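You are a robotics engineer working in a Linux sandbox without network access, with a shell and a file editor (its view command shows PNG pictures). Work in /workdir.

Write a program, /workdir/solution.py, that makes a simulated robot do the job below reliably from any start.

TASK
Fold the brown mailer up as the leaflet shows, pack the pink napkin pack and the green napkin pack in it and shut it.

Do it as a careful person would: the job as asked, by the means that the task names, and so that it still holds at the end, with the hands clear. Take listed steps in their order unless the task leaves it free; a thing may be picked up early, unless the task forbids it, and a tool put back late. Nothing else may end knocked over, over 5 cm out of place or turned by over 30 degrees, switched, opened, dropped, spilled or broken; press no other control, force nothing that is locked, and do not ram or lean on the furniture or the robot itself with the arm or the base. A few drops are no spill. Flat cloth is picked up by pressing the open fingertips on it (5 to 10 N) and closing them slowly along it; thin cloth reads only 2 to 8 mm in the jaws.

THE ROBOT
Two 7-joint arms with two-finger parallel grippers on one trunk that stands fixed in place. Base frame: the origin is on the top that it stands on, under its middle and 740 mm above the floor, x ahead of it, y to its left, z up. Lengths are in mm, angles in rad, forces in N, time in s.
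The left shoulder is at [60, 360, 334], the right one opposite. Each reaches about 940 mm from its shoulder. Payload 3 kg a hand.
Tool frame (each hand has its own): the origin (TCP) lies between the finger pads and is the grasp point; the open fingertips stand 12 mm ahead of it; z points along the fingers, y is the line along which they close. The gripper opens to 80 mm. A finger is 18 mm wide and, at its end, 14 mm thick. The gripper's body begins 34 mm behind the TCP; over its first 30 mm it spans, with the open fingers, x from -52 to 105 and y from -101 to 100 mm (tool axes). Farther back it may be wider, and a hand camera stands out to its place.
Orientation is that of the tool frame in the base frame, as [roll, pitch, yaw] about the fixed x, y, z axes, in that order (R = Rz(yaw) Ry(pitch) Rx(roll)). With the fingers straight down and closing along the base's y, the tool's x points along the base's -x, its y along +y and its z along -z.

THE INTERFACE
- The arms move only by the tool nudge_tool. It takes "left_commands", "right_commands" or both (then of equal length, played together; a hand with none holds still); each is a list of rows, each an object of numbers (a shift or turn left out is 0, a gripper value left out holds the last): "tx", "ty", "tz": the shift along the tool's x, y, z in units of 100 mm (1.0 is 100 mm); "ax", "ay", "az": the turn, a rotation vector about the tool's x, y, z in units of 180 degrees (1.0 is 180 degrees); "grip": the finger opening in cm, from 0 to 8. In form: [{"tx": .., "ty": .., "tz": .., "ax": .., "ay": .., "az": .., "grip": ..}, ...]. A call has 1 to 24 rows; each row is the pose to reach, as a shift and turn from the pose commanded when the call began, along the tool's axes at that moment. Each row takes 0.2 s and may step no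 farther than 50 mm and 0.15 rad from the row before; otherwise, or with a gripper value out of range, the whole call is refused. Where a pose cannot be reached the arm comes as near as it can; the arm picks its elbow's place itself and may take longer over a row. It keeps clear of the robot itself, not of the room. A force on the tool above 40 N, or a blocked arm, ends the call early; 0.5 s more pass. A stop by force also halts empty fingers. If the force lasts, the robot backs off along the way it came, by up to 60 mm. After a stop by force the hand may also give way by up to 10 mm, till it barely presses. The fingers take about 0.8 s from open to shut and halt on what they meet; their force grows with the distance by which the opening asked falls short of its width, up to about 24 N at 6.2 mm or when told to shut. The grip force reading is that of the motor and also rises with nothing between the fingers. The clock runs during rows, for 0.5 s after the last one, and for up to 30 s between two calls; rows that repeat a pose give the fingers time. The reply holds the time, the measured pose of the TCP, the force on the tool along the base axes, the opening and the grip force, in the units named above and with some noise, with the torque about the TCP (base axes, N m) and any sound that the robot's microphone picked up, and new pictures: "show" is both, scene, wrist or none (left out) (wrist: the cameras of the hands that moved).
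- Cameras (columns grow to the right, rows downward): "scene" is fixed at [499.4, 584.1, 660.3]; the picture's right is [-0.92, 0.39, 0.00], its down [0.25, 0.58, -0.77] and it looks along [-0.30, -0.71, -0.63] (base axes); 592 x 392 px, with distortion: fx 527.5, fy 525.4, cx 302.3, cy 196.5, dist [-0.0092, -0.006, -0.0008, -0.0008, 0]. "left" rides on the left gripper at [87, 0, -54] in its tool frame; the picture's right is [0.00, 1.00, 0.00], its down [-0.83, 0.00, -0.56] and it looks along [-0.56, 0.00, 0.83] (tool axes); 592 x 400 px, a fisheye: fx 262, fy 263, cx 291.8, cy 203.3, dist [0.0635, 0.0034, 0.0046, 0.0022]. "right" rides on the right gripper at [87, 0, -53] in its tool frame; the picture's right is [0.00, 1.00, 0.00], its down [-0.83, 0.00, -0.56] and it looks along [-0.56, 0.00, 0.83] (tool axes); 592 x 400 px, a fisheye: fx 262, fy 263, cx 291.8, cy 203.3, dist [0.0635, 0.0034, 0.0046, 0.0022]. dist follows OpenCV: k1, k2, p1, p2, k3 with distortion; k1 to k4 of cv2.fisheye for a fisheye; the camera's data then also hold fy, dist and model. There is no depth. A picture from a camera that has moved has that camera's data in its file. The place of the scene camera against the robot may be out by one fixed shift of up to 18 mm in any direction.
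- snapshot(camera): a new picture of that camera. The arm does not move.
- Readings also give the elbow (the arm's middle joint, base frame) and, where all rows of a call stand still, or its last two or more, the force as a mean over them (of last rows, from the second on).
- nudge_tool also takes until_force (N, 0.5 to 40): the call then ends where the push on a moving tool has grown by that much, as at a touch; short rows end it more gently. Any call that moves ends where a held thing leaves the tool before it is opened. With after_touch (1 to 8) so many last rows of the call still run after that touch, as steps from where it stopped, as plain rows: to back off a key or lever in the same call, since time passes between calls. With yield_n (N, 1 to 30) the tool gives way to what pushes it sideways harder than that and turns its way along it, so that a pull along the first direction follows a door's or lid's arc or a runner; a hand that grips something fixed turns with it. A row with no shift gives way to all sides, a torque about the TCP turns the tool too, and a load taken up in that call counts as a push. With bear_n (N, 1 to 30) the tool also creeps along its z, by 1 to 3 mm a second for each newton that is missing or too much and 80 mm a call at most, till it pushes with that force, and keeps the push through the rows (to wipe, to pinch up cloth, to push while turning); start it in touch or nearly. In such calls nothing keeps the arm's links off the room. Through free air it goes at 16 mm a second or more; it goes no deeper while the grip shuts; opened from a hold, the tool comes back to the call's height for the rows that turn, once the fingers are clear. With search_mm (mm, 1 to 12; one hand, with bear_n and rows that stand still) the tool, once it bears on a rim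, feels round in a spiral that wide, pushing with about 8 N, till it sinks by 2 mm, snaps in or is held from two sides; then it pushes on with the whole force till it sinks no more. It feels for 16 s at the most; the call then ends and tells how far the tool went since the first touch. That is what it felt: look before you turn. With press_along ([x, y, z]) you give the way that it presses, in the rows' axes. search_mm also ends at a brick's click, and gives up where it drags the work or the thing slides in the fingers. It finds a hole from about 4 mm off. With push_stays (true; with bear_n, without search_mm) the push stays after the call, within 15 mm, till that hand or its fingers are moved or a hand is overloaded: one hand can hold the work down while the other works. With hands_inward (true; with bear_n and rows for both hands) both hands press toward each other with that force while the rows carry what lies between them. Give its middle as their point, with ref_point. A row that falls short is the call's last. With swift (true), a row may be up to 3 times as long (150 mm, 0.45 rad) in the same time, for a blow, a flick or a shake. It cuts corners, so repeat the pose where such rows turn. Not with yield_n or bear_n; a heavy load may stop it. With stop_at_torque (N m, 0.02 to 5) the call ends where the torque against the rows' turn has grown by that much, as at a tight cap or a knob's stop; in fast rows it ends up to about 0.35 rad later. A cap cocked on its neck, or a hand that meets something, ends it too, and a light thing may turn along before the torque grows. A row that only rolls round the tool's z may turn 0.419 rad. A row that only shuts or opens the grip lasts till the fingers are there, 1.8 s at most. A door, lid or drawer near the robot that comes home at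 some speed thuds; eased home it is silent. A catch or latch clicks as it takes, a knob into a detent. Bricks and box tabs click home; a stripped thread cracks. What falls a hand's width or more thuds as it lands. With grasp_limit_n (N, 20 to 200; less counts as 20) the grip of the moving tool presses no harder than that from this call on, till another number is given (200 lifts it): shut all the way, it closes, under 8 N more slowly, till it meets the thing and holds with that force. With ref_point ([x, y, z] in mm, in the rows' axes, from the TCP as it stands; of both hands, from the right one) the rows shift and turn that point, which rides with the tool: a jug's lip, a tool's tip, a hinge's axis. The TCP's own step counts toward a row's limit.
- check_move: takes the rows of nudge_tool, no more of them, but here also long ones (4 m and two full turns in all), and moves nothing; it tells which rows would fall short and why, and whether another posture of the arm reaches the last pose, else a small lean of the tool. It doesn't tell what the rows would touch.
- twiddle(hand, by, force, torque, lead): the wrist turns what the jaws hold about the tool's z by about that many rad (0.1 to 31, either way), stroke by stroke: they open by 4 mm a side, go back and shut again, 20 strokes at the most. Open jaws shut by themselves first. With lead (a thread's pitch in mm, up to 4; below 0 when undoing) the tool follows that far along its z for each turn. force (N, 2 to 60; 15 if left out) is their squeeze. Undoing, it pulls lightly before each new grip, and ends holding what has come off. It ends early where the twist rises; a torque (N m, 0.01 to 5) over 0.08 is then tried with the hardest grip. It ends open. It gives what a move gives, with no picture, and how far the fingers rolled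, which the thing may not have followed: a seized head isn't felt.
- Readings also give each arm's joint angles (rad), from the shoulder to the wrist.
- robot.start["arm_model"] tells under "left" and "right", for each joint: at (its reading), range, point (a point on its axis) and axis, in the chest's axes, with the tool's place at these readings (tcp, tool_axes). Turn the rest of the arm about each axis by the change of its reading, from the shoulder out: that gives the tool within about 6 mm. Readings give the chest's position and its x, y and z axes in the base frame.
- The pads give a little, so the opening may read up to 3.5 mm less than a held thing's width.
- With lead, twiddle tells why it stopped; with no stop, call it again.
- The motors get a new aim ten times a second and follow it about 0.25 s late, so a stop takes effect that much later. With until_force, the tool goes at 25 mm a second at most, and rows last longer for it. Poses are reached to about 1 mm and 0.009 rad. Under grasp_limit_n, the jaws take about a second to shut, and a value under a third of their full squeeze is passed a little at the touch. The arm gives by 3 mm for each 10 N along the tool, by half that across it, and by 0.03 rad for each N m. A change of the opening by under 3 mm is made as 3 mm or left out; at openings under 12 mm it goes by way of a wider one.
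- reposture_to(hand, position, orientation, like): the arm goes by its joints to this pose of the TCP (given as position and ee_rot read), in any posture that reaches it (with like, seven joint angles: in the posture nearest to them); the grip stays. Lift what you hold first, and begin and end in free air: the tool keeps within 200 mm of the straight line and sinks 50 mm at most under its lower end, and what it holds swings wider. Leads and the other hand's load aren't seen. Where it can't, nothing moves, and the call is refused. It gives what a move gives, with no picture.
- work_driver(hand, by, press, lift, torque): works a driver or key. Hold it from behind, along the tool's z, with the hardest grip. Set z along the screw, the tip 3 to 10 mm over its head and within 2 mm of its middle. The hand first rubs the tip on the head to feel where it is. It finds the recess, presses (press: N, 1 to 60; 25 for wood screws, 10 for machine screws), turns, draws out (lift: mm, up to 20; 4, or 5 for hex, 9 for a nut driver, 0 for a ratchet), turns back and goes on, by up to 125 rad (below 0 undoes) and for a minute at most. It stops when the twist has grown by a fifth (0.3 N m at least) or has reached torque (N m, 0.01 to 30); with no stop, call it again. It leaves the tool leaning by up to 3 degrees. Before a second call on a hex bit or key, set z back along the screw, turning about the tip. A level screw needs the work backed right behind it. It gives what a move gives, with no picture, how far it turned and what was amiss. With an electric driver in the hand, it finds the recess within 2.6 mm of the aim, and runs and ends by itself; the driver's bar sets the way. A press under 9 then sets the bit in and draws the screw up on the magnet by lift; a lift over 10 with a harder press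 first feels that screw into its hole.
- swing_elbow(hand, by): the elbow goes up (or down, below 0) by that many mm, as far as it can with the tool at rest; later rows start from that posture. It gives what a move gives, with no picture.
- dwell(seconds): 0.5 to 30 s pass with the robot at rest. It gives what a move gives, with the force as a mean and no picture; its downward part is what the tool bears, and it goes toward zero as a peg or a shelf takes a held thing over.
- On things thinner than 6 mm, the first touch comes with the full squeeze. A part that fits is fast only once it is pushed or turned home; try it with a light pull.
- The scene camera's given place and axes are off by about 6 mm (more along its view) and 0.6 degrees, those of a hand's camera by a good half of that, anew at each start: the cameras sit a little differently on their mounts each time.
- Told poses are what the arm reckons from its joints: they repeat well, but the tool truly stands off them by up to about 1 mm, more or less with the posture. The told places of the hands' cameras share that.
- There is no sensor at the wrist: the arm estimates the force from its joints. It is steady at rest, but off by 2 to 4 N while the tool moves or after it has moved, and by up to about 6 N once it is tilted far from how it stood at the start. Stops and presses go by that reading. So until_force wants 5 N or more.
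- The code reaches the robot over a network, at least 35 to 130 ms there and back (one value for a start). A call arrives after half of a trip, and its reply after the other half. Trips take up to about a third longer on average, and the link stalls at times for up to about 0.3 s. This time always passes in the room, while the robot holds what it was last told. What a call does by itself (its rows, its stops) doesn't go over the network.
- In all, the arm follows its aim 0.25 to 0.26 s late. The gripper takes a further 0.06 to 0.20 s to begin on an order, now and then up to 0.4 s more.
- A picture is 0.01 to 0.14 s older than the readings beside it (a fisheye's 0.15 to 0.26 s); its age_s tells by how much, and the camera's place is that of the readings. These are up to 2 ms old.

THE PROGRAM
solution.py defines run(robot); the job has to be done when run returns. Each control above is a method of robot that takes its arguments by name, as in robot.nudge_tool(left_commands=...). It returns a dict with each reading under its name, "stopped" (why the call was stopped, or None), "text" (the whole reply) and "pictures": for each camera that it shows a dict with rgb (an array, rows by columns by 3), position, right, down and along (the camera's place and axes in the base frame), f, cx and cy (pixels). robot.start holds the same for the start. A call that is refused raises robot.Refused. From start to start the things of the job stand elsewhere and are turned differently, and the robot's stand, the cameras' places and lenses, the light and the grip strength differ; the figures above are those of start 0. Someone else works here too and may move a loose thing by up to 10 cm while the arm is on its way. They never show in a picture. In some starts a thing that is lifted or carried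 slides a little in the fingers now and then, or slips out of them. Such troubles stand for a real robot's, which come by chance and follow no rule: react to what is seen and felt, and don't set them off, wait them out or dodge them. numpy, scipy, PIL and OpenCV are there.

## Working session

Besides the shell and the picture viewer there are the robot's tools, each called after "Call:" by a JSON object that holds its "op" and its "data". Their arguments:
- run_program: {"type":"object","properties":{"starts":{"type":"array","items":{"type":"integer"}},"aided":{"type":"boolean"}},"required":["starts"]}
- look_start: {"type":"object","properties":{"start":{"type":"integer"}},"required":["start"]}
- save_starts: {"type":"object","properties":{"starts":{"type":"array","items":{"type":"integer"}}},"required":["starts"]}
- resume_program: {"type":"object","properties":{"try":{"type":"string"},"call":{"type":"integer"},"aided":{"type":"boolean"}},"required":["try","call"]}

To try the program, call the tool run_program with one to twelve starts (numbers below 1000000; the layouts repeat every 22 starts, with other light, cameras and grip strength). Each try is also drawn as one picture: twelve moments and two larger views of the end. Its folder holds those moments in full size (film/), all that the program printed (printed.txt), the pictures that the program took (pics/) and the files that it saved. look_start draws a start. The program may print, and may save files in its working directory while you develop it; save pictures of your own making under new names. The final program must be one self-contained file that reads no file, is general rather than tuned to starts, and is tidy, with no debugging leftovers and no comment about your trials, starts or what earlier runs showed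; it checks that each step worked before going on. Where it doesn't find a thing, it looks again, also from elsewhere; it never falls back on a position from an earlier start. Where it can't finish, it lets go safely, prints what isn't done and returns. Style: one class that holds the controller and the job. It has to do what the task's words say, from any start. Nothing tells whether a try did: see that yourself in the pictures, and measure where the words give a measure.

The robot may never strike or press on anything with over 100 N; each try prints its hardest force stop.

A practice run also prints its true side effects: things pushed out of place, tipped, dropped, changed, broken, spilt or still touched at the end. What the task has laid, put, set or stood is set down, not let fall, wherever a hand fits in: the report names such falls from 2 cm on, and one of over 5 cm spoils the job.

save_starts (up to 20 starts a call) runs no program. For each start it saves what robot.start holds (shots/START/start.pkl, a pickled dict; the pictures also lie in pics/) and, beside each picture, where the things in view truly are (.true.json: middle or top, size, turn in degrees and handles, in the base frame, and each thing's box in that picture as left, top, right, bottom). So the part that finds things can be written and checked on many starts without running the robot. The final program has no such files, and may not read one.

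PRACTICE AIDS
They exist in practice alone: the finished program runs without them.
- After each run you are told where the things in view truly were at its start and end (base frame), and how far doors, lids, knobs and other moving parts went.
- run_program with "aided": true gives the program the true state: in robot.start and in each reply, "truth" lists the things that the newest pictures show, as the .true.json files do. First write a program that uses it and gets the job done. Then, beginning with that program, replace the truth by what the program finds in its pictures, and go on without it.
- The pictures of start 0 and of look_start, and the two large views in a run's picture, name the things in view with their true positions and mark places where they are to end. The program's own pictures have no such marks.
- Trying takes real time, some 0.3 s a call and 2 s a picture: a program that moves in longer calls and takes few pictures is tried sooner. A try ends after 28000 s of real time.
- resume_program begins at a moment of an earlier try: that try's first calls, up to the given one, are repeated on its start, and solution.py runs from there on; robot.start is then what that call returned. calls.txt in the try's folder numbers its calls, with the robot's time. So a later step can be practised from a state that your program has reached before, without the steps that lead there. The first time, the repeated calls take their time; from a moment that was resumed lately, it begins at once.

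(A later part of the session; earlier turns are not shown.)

Call:
{"op": "run_program", "data": {"starts": [44,45,48,49,51,55,59,61], "aided": true}}

```text
start 44: the program ran to its end; ended at 1427 s after 636 calls; force stops 3, the hardest at 47 N; side effects: none; picture: runs/048_start44/film.png
truly, at the start (base frame, mm): brown mailer middle [261.0, -123.0, 2.0], turned 129.0 degrees; pink napkin pack middle [261.0, -488.0, 8.0], turned -128.0 degrees; brown mailer inside top [258.0, -126.0, 3.0], turned 129.0 degrees; green napkin pack middle [152.0, 217.0, 8.0], turned -92.0 degrees; brown mailer left front ear middle [405.0, -163.0, 2.0], turned to -0.0 degrees (shut 90.0, open 0.0); brown mailer front wall middle [330.0, -68.0, 2.0], turned to 0.0 degrees (shut 90.0, open 0.0); brown mailer left wall top middle [362.0, -249.0, 2.0], turned to 0.0 degrees (shut 90.0, open 0.0); brown mailer left inner wall middle [382.0, -274.0, 2.0], turned to 0.0 degrees (shut 90.0, open 0.0); brown mailer left outer wall middle [342.0, -223.0, 2.0], turned to -0.0 degrees (shut 90.0, open 0.0); brown mailer right front ear middle [253.0, 26.0, 2.0], turned to -0.0 degrees (shut 90.0, open 0.0); brown mailer left back ear middle [269.0, -272.0, 2.0], turned to 0.0 degrees (shut 90.0, open 0.0)
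truly, at the end (base frame, mm): brown mailer middle [293.0, 13.0, 2.0], turned -41.0 degrees; pink napkin pack middle [261.0, -488.0, 8.0], turned -128.0 degrees; brown mailer inside top [295.0, 16.0, 3.0], turned -41.0 degrees; green napkin pack middle [340.0, -581.0, 8.0], turned -89.0 degrees; brown mailer tuck flap middle [354.0, 83.0, 198.0], turned to 0.8 degrees (shut 90.0, open 0.0); brown mailer right lid wing middle [428.0, 2.0, 117.0], turned to 0.7 degrees (shut 90.0, open 0.0); brown mailer lid middle [346.0, 74.0, 116.0], turned to 3.7 degrees (shut 90.0, open 0.0); brown mailer right inner wall middle [406.0, -86.0, 51.0], turned to 36.3 degrees (shut 90.0, open 0.0); brown mailer right front ear middle [341.0, -80.0, 34.0], turned to 84.4 degrees (shut 90.0, open 0.0); brown mailer right back ear middle [393.0, -22.0, 35.0], turned to 83.4 degrees (shut 90.0, open 0.0); brown mailer right outer wall middle [388.0, -71.0, 9.0], turned to 14.7 degrees (shut 90.0, open 0.0); brown mailer front wall middle [250.0, -35.0, 30.0], turned to 79.4 degrees (shut 90.0, open 0.0); brown mailer left lid wing middle [264.0, 146.0, 117.0], turned to 0.0 degrees (shut 90.0, open 0.0); brown mailer back wall middle [336.0, 62.0, 31.0], turned to 77.5 degrees (shut 90.0, open 0.0); brown mailer left front ear middle [194.0, 49.0, 34.0], turned to 83.3 degrees (shut 90.0, open 0.0); brown mailer left back ear middle [244.0, 109.0, 35.0], turned to 79.9 degrees (shut 90.0, open 0.0)
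truly, parts that move: brown mailer left front ear turns from 90 (shut) to 0 (open) degrees: -0 at the start, -5.9 to 148.3 on the way, 83.3 at the end; brown mailer front wall turns from 90 (shut) to 0 (open) degrees: 0 at the start, 0 to 137.6 on the way, 79.4 at the end; brown mailer left wall top turns from 90 (shut) to 0 (open) degrees: 0 at the start, 0 to 1.1 on the way, 0.7 at the end; brown mailer left inner wall turns from 90 (shut) to 0 (open) degrees: 0 at the start, -0.1 to 1.1 on the way, 0.8 at the end; brown mailer left outer wall turns from 90 (shut) to 0 (open) degrees: -0 at the start, -0.2 to 0.7 on the way, 0.4 at the end; brown mailer right front ear turns from 90 (shut) to 0 (open) degrees: -0 at the start, -5.9 to 147.2 on the way, 84.4 at the end; brown mailer left back ear turns from 90 (shut) to 0 (open) degrees: 0 at the start, -29.6 to 144 on the way, 79.9 at the end; brown mailer right inner wall turns from 90 (shut) to 0 (open) degrees: 0 at the start, -36.2 to 115.8 on the way, 36.3 at the end
Setback (raising the front wall): the right hand was stopped in row 6 (right hand): the force on the tool passed its limit at 40 N
Setback (rolling the side walls): the right hand was stopped in row 19 (right hand): the force on the tool passed its limit at 40 
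Setback (rolling the side walls): the right hand was stopped in row 2 (right hand): the force on the tool passed its limit at 47 N
NOT DONE rolling the side walls did not work
== end: call 636 t1427 cpu79

start 45: the program ran to its end; ended at 1233 s after 567 calls; force stops 1, the hardest at 40 N; side effects: none; picture: runs/048_start45/film.png
truly, at the start (base frame, mm): brown mailer middle [234.0, 10.0, 2.0], turned 72.0 degrees; pink napkin pack middle [235.0, -325.0, 8.0], turned -80.0 degrees; brown mailer inside top [231.0, 11.0, 3.0], turned 72.0 degrees; green napkin pack middle [207.0, 324.0, 8.0], turned 45.0 degrees; brown mailer right front ear middle [354.0, 99.0, 2.0], turned to -0.0 degrees (shut 90.0, open 0.0)
truly, at the end (base frame, mm): brown mailer middle [290.0, -45.0, 2.0], turned -148.0 degrees; pink napkin pack middle [306.0, -548.0, 8.0], turned -110.0 degrees; brown mailer inside top [292.0, -48.0, 3.0], turned -148.0 degrees; green napkin pack middle [328.0, 553.0, 8.0], turned -79.0 degrees; brown mailer right wall top middle [210.0, -96.0, 61.0], turned to 85.4 degrees (shut 90.0, open 0.0); brown mailer right front ear middle [192.0, -68.0, 30.0], turned to 89.5 degrees (shut 90.0, open 0.0); brown mailer left lid wing middle [413.0, -36.0, 119.0], turned to 0.3 degrees (shut 90.0, open 0.0); brown mailer right inner wall middle [213.0, -94.0, 32.0], turned to 93.9 degrees (shut 90.0, open 0.0); brown mailer right outer wall middle [207.0, -98.0, 31.0], turned to 89.5 degrees (shut 90.0, open 0.0); brown mailer left wall top middle [371.0, 6.0, 60.0], turned to 93.6 degrees (shut 90.0, open 0.0); brown mailer front wall middle [259.0, 5.0, 31.0], turned to 90.0 degrees (shut 90.0, open 0.0); brown mailer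 tuck flap middle [320.0, -92.0, 201.0], turned to 0.8 degrees (shut 90.0, open 0.0); brown mailer right lid wing middle [229.0, -152.0, 119.0], turned to 0.0 degrees (shut 90.0, open 0.0); brown mailer lid middle [321.0, -94.0, 118.0], turned to 2.3 degrees (shut 90.0, open 0.0); brown mailer left outer wall middle [373.0, 8.0, 31.0], turned to 89.5 degrees (shut 90.0, open 0.0); brown mailer left inner wall middle [367.0, 4.0, 31.0], turned to 85.7 degrees (shut 90.0, open 0.0)
truly, parts that move: brown mailer right front ear turns from 90 (shut) to 0 (open) degrees: -0 at the start, -3.9 to 150.5 on the way, 89.5 at the end; brown mailer right inner wall turns from 90 (shut) to 0 (open) degrees: 0 at the start, -0.1 to 121.3 on the way, 93.9 at the end; brown mailer right wall top turns from 90 (shut) to 0 (open) degrees: 0 at the start, -0.1 to 87 on the way, 85.4 at the end; brown mailer right outer wall turns from 90 (shut) to 0 (open) degrees: -0 at the start, -0 to 90.5 on the way, 89.5 at the end; brown mailer right back ear turns from 90 (shut) to 0 (open) degrees: 0 at the start, -28.2 to 149.3 on the way, 89.5 at the end; brown mailer back wall turns from 90 (shut) to 0 (open) degrees: -0 at the start, -2.8 to 148.5 on the way, 88.3 at the end; brown mailer front wall turns from 90 (shut) to 0 (open) degrees: 0 at the start, -0.1 to 136.5 on the way, 90 at the end; brown mailer right lid wing turns from 90 (shut) to 0 (open) degrees: 0 at the start, 0 to 0 on the way, 0 at the end
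Setback (laying the pink pack aside): the right hand fell short of its aim.
Setback (rolling the side walls): the right hand fell short of its aim.
Setback (rolling the side walls): the left hand was stopped in row 19 (left hand): the force on the tool passed its limit at 40 N 
NOT DONE the right arm finds no free way
== end: call 566 t1233 cpu85

start 48: the program ran to its end; ended at 1297 s after 601 calls; force stops 4, the hardest at 41 N; side effects: none; picture: runs/048_start48/film.png
truly, at the start (base frame, mm): brown mailer middle [282.0, 36.0, 2.0], turned 86.0 degrees; pink napkin pack middle [128.0, -163.0, 8.0], turned 162.0 degrees; brown mailer inside top [278.0, 36.0, 3.0], turned 86.0 degrees; green napkin pack middle [313.0, 378.0, 8.0], turned 153.0 degrees; brown mailer left front ear middle [361.0, -91.0, 2.0], turned to -0.0 degrees (shut 90.0, open 0.0); brown mailer front wall middle [370.0, 30.0, 2.0], turned to 0.0 degrees (shut 90.0, open 0.0); brown mailer right inner wall middle [295.0, 229.0, 2.0], turned to 0.0 degrees (shut 90.0, open 0.0); brown mailer right front ear middle [377.0, 151.0, 2.0], turned to -0.0 degrees (shut 90.0, open 0.0); brown mailer right wall top middle [293.0, 196.0, 2.0], turned to 0.0 degrees (shut 90.0, open 0.0); brown mailer right outer wall middle [291.0, 164.0, 2.0], turned to -0.0 degrees (shut 90.0, open 0.0); brown mailer left outer wall middle [273.0, -92.0, 2.0], turned to -0.0 degrees (shut 90.0, open 0.0); brown mailer left wall top middle [271.0, -125.0, 2.0], turned to 0.0 degrees (shut 90.0, open 0.0); brown mailer left inner wall middle [269.0, -157.0, 2.0], turned to 0.0 degrees (shut 90.0, open 0.0)
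truly, at the end (base frame, mm): brown mailer middle [312.0, 118.0, 2.0], turned -7.0 degrees; pink napkin pack middle [219.0, 619.0, 8.0], turned 90.0 degrees; brown mailer inside top [313.0, 122.0, 3.0], turned -7.0 degrees; green napkin pack middle [320.0, 542.0, 8.0], turned 61.0 degrees; brown mailer tuck flap middle [324.0, 218.0, 197.0], turned to 0.8 degrees (shut 90.0, open 0.0); brown mailer lid middle [322.0, 201.0, 116.0], turned to -0.3 degrees (shut 90.0, open 0.0); brown mailer left lid wing middle [214.0, 214.0, 117.0], turned to 0.1 degrees (shut 90.0, open 0.0); brown mailer front wall middle [305.0, 54.0, 30.0], turned to 79.2 degrees (shut 90.0, open 0.0); brown mailer right lid wing middle [430.0, 188.0, 117.0], turned to 0.5 degrees (shut 90.0, open 0.0); brown mailer left front ear middle [211.0, 91.0, 34.0], turned to 83.8 degrees (shut 90.0, open 0.0); brown mailer right front ear middle [404.0, 69.0, 34.0], turned to 85.7 degrees (shut 90.0, open 0.0); brown mailer right inner wall middle [468.0, 100.0, 45.0], turned to 58.4 degrees (shut 90.0, open 0.0); brown mailer left back ear middle [218.0, 169.0, 34.0], turned to 79.8 degrees (shut 90.0, open 0.0); brown mailer right back ear middle [415.0, 146.0, 34.0], turned to 81.5 degrees (shut 90.0, open 0.0); brown mailer back wall middle [320.0, 183.0, 31.0], turned to 78.3 degrees (shut 90.0, open 0.0); brown mailer right outer wall middle [439.0, 104.0, 7.0], turned to 10.1 degrees (shut 90.0, open 0.0)
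truly, parts that move: brown mailer left front ear turns from 90 (shut) to 0 (open) degrees: -0 at the start, -5.1 to 148 on the way, 83.8 at the end; brown mailer front wall turns from 90 (shut) to 0 (open) degrees: 0 at the start, 0 to 137.2 on the way, 79.2 at the end; brown mailer right inner wall turns from 90 (shut) to 0 (open) degrees: 0 at the start, -0.1 to 80.8 on the way, 58.4 at the end; brown mailer right front ear turns from 90 (shut) to 0 (open) degrees: -0 at the start, -5.1 to 149.9 on the way, 85.7 at the end; brown mailer right wall top turns from 90 (shut) to 0 (open) degrees: 0 at the start, 0 to 79 on the way, 30.5 at the end; brown mailer right outer wall turns from 90 (shut) to 0 (open) degrees: -0 at the start, -7 to 86.6 on the way, 10.1 at the end; brown mailer left outer wall turns from 90 (shut) to 0 (open) degrees: -0 at the start, -1.6 to 2.3 on the way, 0.1 at the end; brown mailer left wall top turns from 90 (shut) to 0 (open) degrees: 0 at the start, -0.5 to 1.5 on the way, 0 at the end
Setback (raising the front wall): the left hand was stopped in row 19 (left hand): the force on the tool passed its limit at 40 N 
Setback (rolling the side walls): the right hand was stopped in row 4 (left hand): the force on the tool passed its limit at 40 N 
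Setback (rolling the side walls): the right hand was stopped in row 11 (right hand): the force on the tool passed its limit at 41 
Setback (rolling the side walls): the left hand was stopped in row 2 (left hand): the force on the tool passed its limit at 40 N (
NOT DONE rolling the side walls did not work
== end: call 601 t1296 cpu70

start 49: the program ran to its end; ended at 892 s after 436 calls; force stops 1, the hardest at 43 N; side effects: none; picture: runs/048_start49/film.png
truly, at the start (base frame, mm): brown mailer middle [220.0, 10.0, 2.0], turned 105.0 degrees; pink napkin pack middle [277.0, -331.0, 8.0], turned 103.0 degrees; brown mailer inside top [216.0, 9.0, 3.0], turned 105.0 degrees; green napkin pack middle [250.0, 300.0, 8.0], turned 82.0 degrees; brown mailer right front ear middle [273.0, 150.0, 2.0], turned to -0.0 degrees (shut 90.0, open 0.0); brown mailer front wall middle [305.0, 33.0, 2.0], turned to 0.0 degrees (shut 90.0, open 0.0); brown mailer left front ear middle [335.0, -84.0, 2.0], turned to -0.0 degrees (shut 90.0, open 0.0); brown mailer right outer wall middle [187.0, 134.0, 2.0], turned to -0.0 degrees (shut 90.0, open 0.0); brown mailer left inner wall middle [270.0, -177.0, 2.0], turned to 0.0 degrees (shut 90.0, open 0.0); brown mailer right wall top middle [179.0, 166.0, 2.0], turned to 0.0 degrees (shut 90.0, open 0.0); brown mailer right inner wall middle [170.0, 197.0, 2.0], turned to 0.0 degrees (shut 90.0, open 0.0); brown mailer left wall top middle [261.0, -145.0, 2.0], turned to 0.0 degrees (shut 90.0, open 0.0)
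truly, at the end (base frame, mm): brown mailer middle [281.0, -7.0, 2.0], turned -142.0 degrees; pink napkin pack middle [321.0, -538.0, 8.0], turned -120.0 degrees; brown mailer inside top [283.0, -10.0, 3.0], turned -142.0 degrees; green napkin pack middle [306.0, 548.0, 8.0], turned 110.0 degrees; brown mailer right front ear middle [181.0, -36.0, 34.0], turned to 85.6 degrees (shut 90.0, open 0.0); brown mailer left lid wing middle [411.0, 3.0, 118.0], turned to 0.2 degrees (shut 90.0, open 0.0); brown mailer front wall middle [241.0, 44.0, 30.0], turned to 78.9 degrees (shut 90.0, open 0.0); brown mailer left inner wall middle [378.0, 68.0, 69.0], turned to 4.0 degrees (shut 90.0, open 0.0); brown mailer right back ear middle [225.0, -97.0, 33.0], turned to 80.8 degrees (shut 90.0, open 0.0); brown mailer right outer wall middle [180.0, -85.0, 2.0], turned to 0.2 degrees (shut 90.0, open 0.0); brown mailer left wall top middle [393.0, 79.0, 43.0], turned to 81.5 degrees (shut 90.0, open 0.0); brown mailer right wall top middle [154.0, -105.0, 2.0], turned to 0.1 degrees (shut 90.0, open 0.0); brown mailer right lid wing middle [239.0, -130.0, 118.0], turned to 0.3 degrees (shut 90.0, open 0.0); brown mailer left front ear middle [334.0, 83.0, 34.0], turned to 84.8 degrees (shut 90.0, open 0.0); brown mailer tuck flap middle [328.0, -68.0, 200.0], turned to 0.9 degrees (shut 90.0, open 0.0); brown mailer left back ear middle [380.0, 23.0, 33.0], turned to 85.2 degrees (shut 90.0, open 0.0)
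truly, parts that move: brown mailer right front ear turns from 90 (shut) to 0 (open) degrees: -0 at the start, -4.7 to 148.9 on the way, 85.6 at the end; brown mailer front wall turns from 90 (shut) to 0 (open) degrees: 0 at the start, 0 to 137 on the way, 78.9 at the end; brown mailer left front ear turns from 90 (shut) to 0 (open) degrees: -0 at the start, -4.7 to 149.3 on the way, 84.8 at the end; brown mailer right outer wall turns from 90 (shut) to 0 (open) degrees: -0 at the start, -0.7 to 0.4 on the way, 0.2 at the end; brown mailer left inner wall turns from 90 (shut) to 0 (open) degrees: 0 at the start, -33.4 to 113.9 on the way, 4 at the end; brown mailer right wall top turns from 90 (shut) to 0 (open) degrees: 0 at the start, -0.5 to 1 on the way, 0.1 at the end; brown mailer right inner wall turns from 90 (shut) to 0 (open) degrees: 0 at the start, 0 to 1.2 on the way, 0.2 at the end; brown mailer left wall top turns from 90 (shut) to 0 (open) degrees: 0 at the start, 0 to 151.1 on the way, 81.5 at the end
Setback (rolling the side walls): the left hand was stopped in row 3 (left hand): the force on the tool passed its limit at 43 N (
NOT DONE the right arm finds no free way
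== end: call 436 t892 cpu52

start 51: the program ran to its end; ended at 1353 s after 653 calls; force stops 1, the hardest at 42 N; side effects: none; picture: runs/048_start51/film.png
truly, at the start (base frame, mm): brown mailer middle [247.0, 45.0, 2.0], turned 60.0 degrees; pink napkin pack middle [261.0, -336.0, 8.0], turned -173.0 degrees; brown mailer inside top [244.0, 47.0, 3.0], turned 60.0 degrees; green napkin pack middle [236.0, 326.0, 8.0], turned 162.0 degrees; brown mailer right inner wall middle [345.0, 212.0, 2.0], turned to 0.0 degrees (shut 90.0, open 0.0); brown mailer right wall top middle [329.0, 184.0, 2.0], turned to 0.0 degrees (shut 90.0, open 0.0); brown mailer right front ear middle [384.0, 105.0, 2.0], turned to -0.0 degrees (shut 90.0, open 0.0); brown mailer right outer wall middle [312.0, 156.0, 2.0], turned to -0.0 degrees (shut 90.0, open 0.0); brown mailer left front ear middle [261.0, -103.0, 2.0], turned to -0.0 degrees (shut 90.0, open 0.0); brown mailer front wall middle [323.0, 0.0, 2.0], turned to 0.0 degrees (shut 90.0, open 0.0); brown mailer right back ear middle [233.0, 194.0, 2.0], turned to 0.0 degrees (shut 90.0, open 0.0)
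truly, at the end (base frame, mm): brown mailer middle [290.0, -3.0, 2.0], turned -147.0 degrees; pink napkin pack middle [321.0, -538.0, 8.0], turned -119.0 degrees; brown mailer inside top [292.0, -6.0, 3.0], turned -147.0 degrees; green napkin pack middle [320.0, 539.0, 8.0], turned 120.0 degrees; brown mailer tuck flap middle [342.0, -82.0, 198.0], turned to 0.8 degrees (shut 90.0, open 0.0); brown mailer left lid wing middle [426.0, -11.0, 117.0], turned to 0.4 degrees (shut 90.0, open 0.0); brown mailer lid middle [335.0, -71.0, 116.0], turned to 2.6 degrees (shut 90.0, open 0.0); brown mailer left inner wall middle [413.0, 78.0, 50.0], turned to 26.3 degrees (shut 90.0, open 0.0); brown mailer left front ear middle [350.0, 83.0, 35.0], turned to 84.6 degrees (shut 90.0, open 0.0); brown mailer front wall middle [254.0, 51.0, 30.0], turned to 77.9 degrees (shut 90.0, open 0.0); brown mailer left back ear middle [393.0, 17.0, 35.0], turned to 84.9 degrees (shut 90.0, open 0.0); brown mailer right lid wing middle [244.0, -131.0, 117.0], turned to 0.1 degrees (shut 90.0, open 0.0); brown mailer left wall top middle [421.0, 83.0, 19.0], turned to 68.0 degrees (shut 90.0, open 0.0); brown mailer left outer wall middle [396.0, 67.0, 9.0], turned to 13.6 degrees (shut 90.0, open 0.0); brown mailer back wall middle [326.0, -58.0, 31.0], turned to 77.7 degrees (shut 90.0, open 0.0); brown mailer right front ear middle [187.0, -24.0, 35.0], turned to 84.5 degrees (shut 90.0, open 0.0)
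truly, parts that move: brown mailer right inner wall turns from 90 (shut) to 0 (open) degrees: 0 at the start, -0.1 to 0 on the way, -0 at the end; brown mailer right wall top turns from 90 (shut) to 0 (open) degrees: 0 at the start, -0.1 to 0.2 on the way, 0.1 at the end; brown mailer right front ear turns from 90 (shut) to 0 (open) degrees: -0 at the start, -2.1 to 148.7 on the way, 84.5 at the end; brown mailer right outer wall turns from 90 (shut) to 0 (open) degrees: -0 at the start, -0 to 0.8 on the way, 0.2 at the end; brown mailer left front ear turns from 90 (shut) to 0 (open) degrees: -0 at the start, -2.1 to 148.4 on the way, 84.6 at the end; brown mailer front wall turns from 90 (shut) to 0 (open) degrees: 0 at the start, 0 to 135.4 on the way, 77.9 at the end; brown mailer right back ear turns from 90 (shut) to 0 (open) degrees: 0 at the start, -28 to 143.6 on the way, 79.1 at the end; brown mailer right lid wing turns from 90 (shut) to 0 (open) degrees: 0 at the start, 0 to 0.3 on the way, 0.1 at the end
Setback (folding the ears): the mailer is not where it was.
Setback (rolling the side walls): the left hand was stopped in row 3 (left hand): the force on the tool passed its limit at 42 N (
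NOT DONE rolling the side walls did not work
== end: call 653 t1353 cpu59

start 55: the program ran to its end; ended at 1533 s after 727 calls; force stops 3, the hardest at 40 N; side effects: none; picture: runs/048_start55/film.png
truly, at the start (base frame, mm): brown mailer middle [277.0, -81.0, 2.0], turned 114.0 degrees; pink napkin pack middle [235.0, -394.0, 8.0], turned -150.0 degrees; brown mailer inside top [273.0, -82.0, 3.0], turned 114.0 degrees; green napkin pack middle [173.0, 212.0, 8.0], turned -45.0 degrees; brown mailer left inner wall middle [354.0, -258.0, 2.0], turned to 0.0 degrees (shut 90.0, open 0.0); brown mailer left wall top middle [341.0, -228.0, 2.0], turned to 0.0 degrees (shut 90.0, open 0.0); brown mailer left outer wall middle [328.0, -198.0, 2.0], turned to -0.0 degrees (shut 90.0, open 0.0); brown mailer left back ear middle [245.0, -227.0, 2.0], turned to 0.0 degrees (shut 90.0, open 0.0); brown mailer left front ear middle [405.0, -157.0, 2.0], turned to -0.0 degrees (shut 90.0, open 0.0); brown mailer left lid wing middle [158.0, -251.0, 2.0], turned to 0.0 degrees (shut 90.0, open 0.0); brown mailer back wall middle [195.0, -116.0, 2.0], turned to -0.0 degrees (shut 90.0, open 0.0); brown mailer front wall middle [358.0, -45.0, 2.0], turned to 0.0 degrees (shut 90.0, open 0.0)
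truly, at the end (base frame, mm): brown mailer middle [309.0, 4.0, 2.0], turned -97.0 degrees; pink napkin pack middle [309.0, -30.0, 11.0], turned 173.0 degrees; brown mailer inside top [313.0, 4.0, 3.0], turned -97.0 degrees; green napkin pack middle [317.0, 38.0, 11.0], turned -6.0 degrees
truly, parts that move: brown mailer left inner wall turns from 90 (shut) to 0 (open) degrees: 0 at the start, -0.1 to 109.2 on the way, 92.1 at the end; brown mailer left wall top turns from 90 (shut) to 0 (open) degrees: 0 at the start, -0.1 to 89.1 on the way, 87.2 at the end; brown mailer left outer wall turns from 90 (shut) to 0 (open) degrees: -0 at the start, -0 to 90.4 on the way, 89.5 at the end; brown mailer left back ear turns from 90 (shut) to 0 (open) degrees: 0 at the start, -28.8 to 148.6 on the way, 89.5 at the end; brown mailer left front ear turns from 90 (shut) to 0 (open) degrees: -0 at the start, -3 to 148.4 on the way, 89.5 at the end; brown mailer left lid wing turns from 90 (shut) to 0 (open) degrees: 0 at the start, -0.9 to 155.6 on the way, 90.3 at the end; brown mailer back wall turns from 90 (shut) to 0 (open) degrees: -0 at the start, -2.7 to 148.6 on the way, 91.2 at the end; brown mailer front wall turns from 90 (shut) to 0 (open) degrees: 0 at the start, 0 to 135.9 on the way, 89.2 at the end
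Setback (raising the front wall): the right hand was stopped in row 3 (right hand): the force on the tool passed its limit at 40 N
Setback (raising the front wall): the right hand was stopped in row 17 (right hand): the force on the tool passed its limit at 40 
Setback (rolling the side walls): the right hand was stopped in row 19 (right hand): the force on the tool passed its limit at 40 
== end: call 727 t1533 cpu201

start 59: the program ran to its end; ended at 182 s after 105 calls; force stops 4, the hardest at 40 N; side effects: none; picture: runs/048_start59/film.png
truly, at the start (base frame, mm): brown mailer middle [204.0, -94.0, 2.0], turned 91.0 degrees; pink napkin pack middle [328.0, -456.0, 8.0], turned 131.0 degrees; brown mailer inside top [200.0, -94.0, 3.0], turned 91.0 degrees; green napkin pack middle [139.0, 217.0, 8.0], turned 58.0 degrees; brown mailer front wall middle [292.0, -93.0, 2.0], turned to 0.0 degrees (shut 90.0, open 0.0); brown mailer right front ear middle [289.0, 28.0, 2.0], turned to -0.0 degrees (shut 90.0, open 0.0); brown mailer left front ear middle [293.0, -214.0, 2.0], turned to -0.0 degrees (shut 90.0, open 0.0)
truly, at the end (base frame, mm): brown mailer middle [228.0, -78.0, 2.0], turned 92.0 degrees; pink napkin pack middle [328.0, -456.0, 8.0], turned 131.0 degrees; brown mailer inside top [224.0, -78.0, 3.0], turned 92.0 degrees; green napkin pack middle [281.0, -579.0, 8.0], turned -120.0 degrees; wooden rail middle [200.0, 925.0, 8.0], turned -180.0 degrees; brown mailer front wall middle [317.0, -74.0, 2.0], turned to 0.1 degrees (shut 90.0, open 0.0); brown mailer right front ear middle [311.0, 46.0, 2.0], turned to 0.0 degrees (shut 90.0, open 0.0); brown mailer right outer wall middle [224.0, 50.0,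 2.0], turned to 0.0 degrees (shut 90.0, open 0.0); brown mailer right wall top middle [223.0, 83.0, 2.0], turned to -0.0 degrees (shut 90.0, open 0.0); wooden rail middle [200.0, 980.0, 8.0], turned -180.0 degrees; brown mailer left front ear middle [320.0, -196.0, 2.0], turned to 0.0 degrees (shut 90.0, open 0.0); brown mailer right inner wall middle [221.0, 115.0, 2.0], turned to -0.0 degrees (shut 90.0, open 0.0); brown mailer back wall middle [140.0, -81.0, 2.0], turned to 0.0 degrees (shut 90.0, open 0.0); brown mailer left outer wall middle [233.0, -206.0, 2.0], turned to 0.0 degrees (shut 90.0, open 0.0); brown mailer right back ear middle [137.0, 40.0, 2.0], turned to 0.0 degrees (shut 90.0, open 0.0); brown mailer left wall top middle [234.0, -238.0, 2.0], turned to -0.0 degrees (shut 90.0, open 0.0)
truly, parts that move: brown mailer front wall turns from 90 (shut) to 0 (open) degrees: 0 at the start, 0 to 0.1 on the way, 0.1 at the end; brown mailer right front ear turns from 90 (shut) to 0 (open) degrees: -0 at the start, -0 to -0 on the way, 0 at the end; brown mailer left front ear turns from 90 (shut) to 0 (open) degrees: -0 at the start, -0 to -0 on the way, 0 at the end; brown mailer right inner wall turns from 90 (shut) to 0 (open) degrees: 0 at the start, 0 to 0 on the way, -0 at the end; brown mailer right wall top turns from 90 (shut) to 0 (open) degrees: 0 at the start, 0 to 0 on the way, -0 at the end; brown mailer right outer wall turns from 90 (shut) to 0 (open) degrees: -0 at the start, -0 to -0 on the way, 0 at the end; brown mailer right back ear turns from 90 (shut) to 0 (open) degrees: 0 at the start, 0 to 0 on the way, 0 at the end; brown mailer left outer wall turns from 90 (shut) to 0 (open) degrees: -0 at the start, -0 to -0 on the way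, 0 at the end
Setback (raising the front wall): the right hand was stopped in row 4 (right hand): the force on the tool passed its limit at 40 N
Setback (raising the front wall): the right hand was stopped in row 5 (right hand): the force on the tool passed its limit at 40 N
Setback (raising the front wall): the right hand was stopped in row 11 (right hand): the force on the tool passed its limit at 40 
Setback (raising the front wall): the right hand was stopped in row 4 (right hand): the force on the tool passed its limit at 40 N
NOT DONE raising the front wall did not work
== end: call 105 t181 cpu19

start 61: the program ran to its end; ended at 815 s after 368 calls; force stops 0; side effects: none; picture: runs/048_start61/film.png
truly, at the start (base frame, mm): brown mailer middle [320.0, 0.0, 2.0], turned 58.0 degrees; pink napkin pack middle [292.0, -387.0, 8.0], turned -48.0 degrees; brown mailer inside top [317.0, 2.0, 3.0], turned 58.0 degrees; green napkin pack middle [293.0, 370.0, 8.0], turned 172.0 degrees; brown mailer right inner wall middle [421.0, 164.0, 2.0], turned to 0.0 degrees (shut 90.0, open 0.0); brown mailer right wall top middle [404.0, 137.0, 2.0], turned to 0.0 degrees (shut 90.0, open 0.0); brown mailer right front ear middle [458.0, 57.0, 2.0], turned to -0.0 degrees (shut 90.0, open 0.0); brown mailer right outer wall middle [387.0, 109.0, 2.0], turned to -0.0 degrees (shut 90.0, open 0.0); brown mailer front wall middle [395.0, -46.0, 2.0], turned to 0.0 degrees (shut 90.0, open 0.0); brown mailer right back ear middle [309.0, 149.0, 2.0], turned to 0.0 degrees (shut 90.0, open 0.0); brown mailer left front ear middle [331.0, -149.0, 2.0], turned to -0.0 degrees (shut 90.0, open 0.0)
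truly, at the end (base frame, mm): brown mailer middle [367.0, -4.0, 2.0], turned -162.0 degrees; pink napkin pack middle [321.0, -542.0, 8.0], turned 119.0 degrees; brown mailer inside top [368.0, -8.0, 3.0], turned -162.0 degrees; green napkin pack middle [320.0, 540.0, 8.0], turned 60.0 degrees; brown mailer tuck flap middle [399.0, -102.0, 196.0], turned to 1.1 degrees (shut 90.0, open 0.0); brown mailer right lid wing middle [290.0, -118.0, 116.0], turned to 0.3 degrees (shut 90.0, open 0.0); brown mailer lid middle [393.0, -85.0, 115.0], turned to 0.0 degrees (shut 90.0, open 0.0); brown mailer right front ear middle [232.0, 21.0, 29.0], turned to -1.0 degrees (shut 90.0, open 0.0); brown mailer front wall middle [347.0, 58.0, 30.0], turned to 78.0 degrees (shut 90.0, open 0.0); brown mailer left lid wing middle [497.0, -51.0, 116.0], turned to 0.6 degrees (shut 90.0, open 0.0); brown mailer right back ear middle [274.0, -108.0, 28.0], turned to -11.9 degrees (shut 90.0, open 0.0); brown mailer right outer wall middle [245.0, -44.0, 2.0], turned to 0.0 degrees (shut 90.0, open 0.0); brown mailer right wall top middle [214.0, -54.0, 2.0], turned to 0.0 degrees (shut 90.0, open 0.0); brown mailer back wall middle [387.0, -66.0, 30.0], turned to 77.2 degrees (shut 90.0, open 0.0); brown mailer right inner wall middle [183.0, -64.0, 2.0], turned to -0.0 degrees (shut 90.0, open 0.0); brown mailer left front ear middle [446.0, 63.0, 35.0], turned to 87.2 degrees (shut 90.0, open 0.0)
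truly, parts that move: brown mailer right inner wall turns from 90 (shut) to 0 (open) degrees: 0 at the start, 0 to 0 on the way, -0 at the end; brown mailer right wall top turns from 90 (shut) to 0 (open) degrees: 0 at the start, 0 to 0 on the way, 0 at the end; brown mailer right front ear turns from 90 (shut) to 0 (open) degrees: -0 at the start, -2.5 to -0 on the way, -1 at the end; brown mailer right outer wall turns from 90 (shut) to 0 (open) degrees: -0 at the start, -0 to 0.4 on the way, 0 at the end; brown mailer front wall turns from 90 (shut) to 0 (open) degrees: 0 at the start, 0 to 135.6 on the way, 78 at the end; brown mailer right back ear turns from 90 (shut) to 0 (open) degrees: 0 at the start, -29.8 to 0.3 on the way, -11.9 at the end; brown mailer left front ear turns from 90 (shut) to 0 (open) degrees: -0 at the start, -2.5 to 151.3 on the way, 87.2 at the end; brown mailer right lid wing turns from 90 (shut) to 0 (open) degrees: 0 at the start, 0 to 0.3 on the way, 0.3 at the end
Setback (folding the ears): the left arm finds no free way.
Setback (folding the ears): the left arm finds no free way.
Setback (folding the ears): the left arm finds no free way.
Setback (folding the ears): the left arm finds no free way.
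Setback (folding the ears): the left arm finds no free way.
Setback (folding the ears): the left arm finds no free way.
Setback (folding the ears): the left arm finds no free way.
Setback (folding the ears): the left arm finds no free way.
NOT DONE folding the ears did not work
== end: call 368 t815 cpu85
```

```bash
cd /workdir/runs; for s in 44 49; do echo "#### $s"; awk '/== rolling/{f=1} f' 048_start$s/log.txt | grep -v "posture\|glance" | awk '/Setback/{c++} c<1' | tail -16 | cut -c1-170; done
```

```text
#### 44
384 grip M-2+0+1  |l F0,2,3 w2.6
385 haul M+10+6-14  |l F0,3,3 w2.6
386 leave_hold M-2+1+1 fw=79 |l F1,2,1 w71.6
387 leave_hold M-2+1+1  |l F1,1,1 w71.6
390 find[0.0] [288.8   2.3 317.7] err [ 0.4 -0.1  0.3] lfe=84+4 lbe=81+3 rfe=85+3 rbe=84+3 
prepared right side right [288.8   2.3 317.7] hold [1] cpu11 gap 32
397 take_hold M+0-0+0  |l F1,1,2 w71.6
398 close M-1+1+0 fw=90 |l F0,1,0 w2.6
399 grip M-1+1+0  |l F0,2,1 w2.6
400 steadied M-0+2+0  |l F3,2,11 w2.6 e4
404 roll M-0+2+0  |r F-0,-1,-0 w0.0
405 lift M-0+2+0 rfe=89 rbe=89 row=86 rwt=5 riw=4 |r F0,-0,0 w0.0
406 fold M-0+2+0 row=83 rwt=76 riw=17 |r F-3,-1,2 w70.0
407 down M-0+2+0 bw=80 row=88 rwt=66 riw=84 |r F-2,0,3 w50.0
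410 squeeze M+0+1+0 bw=82 row=90 rwt=64 riw=114 |r F-1,-0,-1 w11.0
411 lock M+0+1+0 rwt=68 riw=105 |r F0,-0,2 w17.4
#### 49
405 lock M+1+0-0  |l F-6,-6,28 w16.1 e9
406 loose M+0-1-0 low=88 lwt=58 liw=96 |l F2,0,-0 w44.2
407 away M+0-1-0 lfe=87 lbe=86 low=52 lwt=38 liw=67 |l F0,1,-0 w43.9
411 leave_hold M+0-1-0 fw=79 bw=80 lfe=85 |r F-1,1,-1 w71.5 e4
412 leave_hold M+0-1-0  |r F1,1,-1 w71.5 e4
416 find[0.0] [ 287.1   -3.  -141.9] err [-1.9 -1.   0.9] low=51-8 lwt=38+32 liw=66+23 rfe=86+3 rbe=81+4 BAD
prepared left side left [ 287.1   -3.  -141.9] hold [1] cpu0 gap 25
422 take_hold M-2-1+1  |r F-0,1,-1 w71.5
423 close M+0-0-0 fw=90 lfe=87 |r F-0,0,-0 w2.5
424 grip M+0-0-0  |r F1,2,11 w2.5
425 steadied M+1+1-0  |r F1,1,12 w2.5 e4
429 roll M-1+1-0  |l F-1,1,0 w0.0
430 lift M-1+1-0  |l F-1,1,1 w0.0
431 fold M-0+1-0  |l F0,2,0 w69.9
432 down M+6+1-1 bw=87 lfe=84 lbe=88 low=30 lwt=151 liw=-33 |l F-23,2,19 w53.4 e14
433 squeeze M+9+2-1 lfe=83 lbe=85 lwt=123 liw=-3 |l F-1,-1,4 w41.4
```

```bash
cd /workdir/dev; ls; wc -l parts/*; ps aux | grep -E "dry|mock" | head
```

```text
cam.py
ck
dbg.py
dl.py
dry.py
dryall.sh
dryjob.py
drysum.sh
e1.py
e10.py
e11.py
e12.py
e13.py
e14.py
e15.py
e16.py
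e2.py
e3.py
e4.py
e5.py
e6.py
e7.py
e8.py
e9.py
ed.py
geo.py
hh.py
kin.py
lib0.py
lock.py
log.pkl
mk.sh
mock.py
mont.py
old
parts
pl.py
rd.py
t1.py
t10.py
t11.py
t12.py
t2.py
t3.py
t4.py
t5.py
t6.py
t7.py
t8.py
t9.py
vt.py
x1.py
x2.py
x3.py
x4.py
x5.py
x6.py
x7.py
x8.py
x9.py
  242 parts/1_head.py
  272 parts/2_arm.py
  146 parts/3_move.py
  312 parts/4_see.py
  188 parts/5_strokes.py
  468 parts/6_job.py
 1628 total
agent    10892  0.0  0.0   4320  2640 ?        S    01:51   0:00 grep -E dry|mock
```

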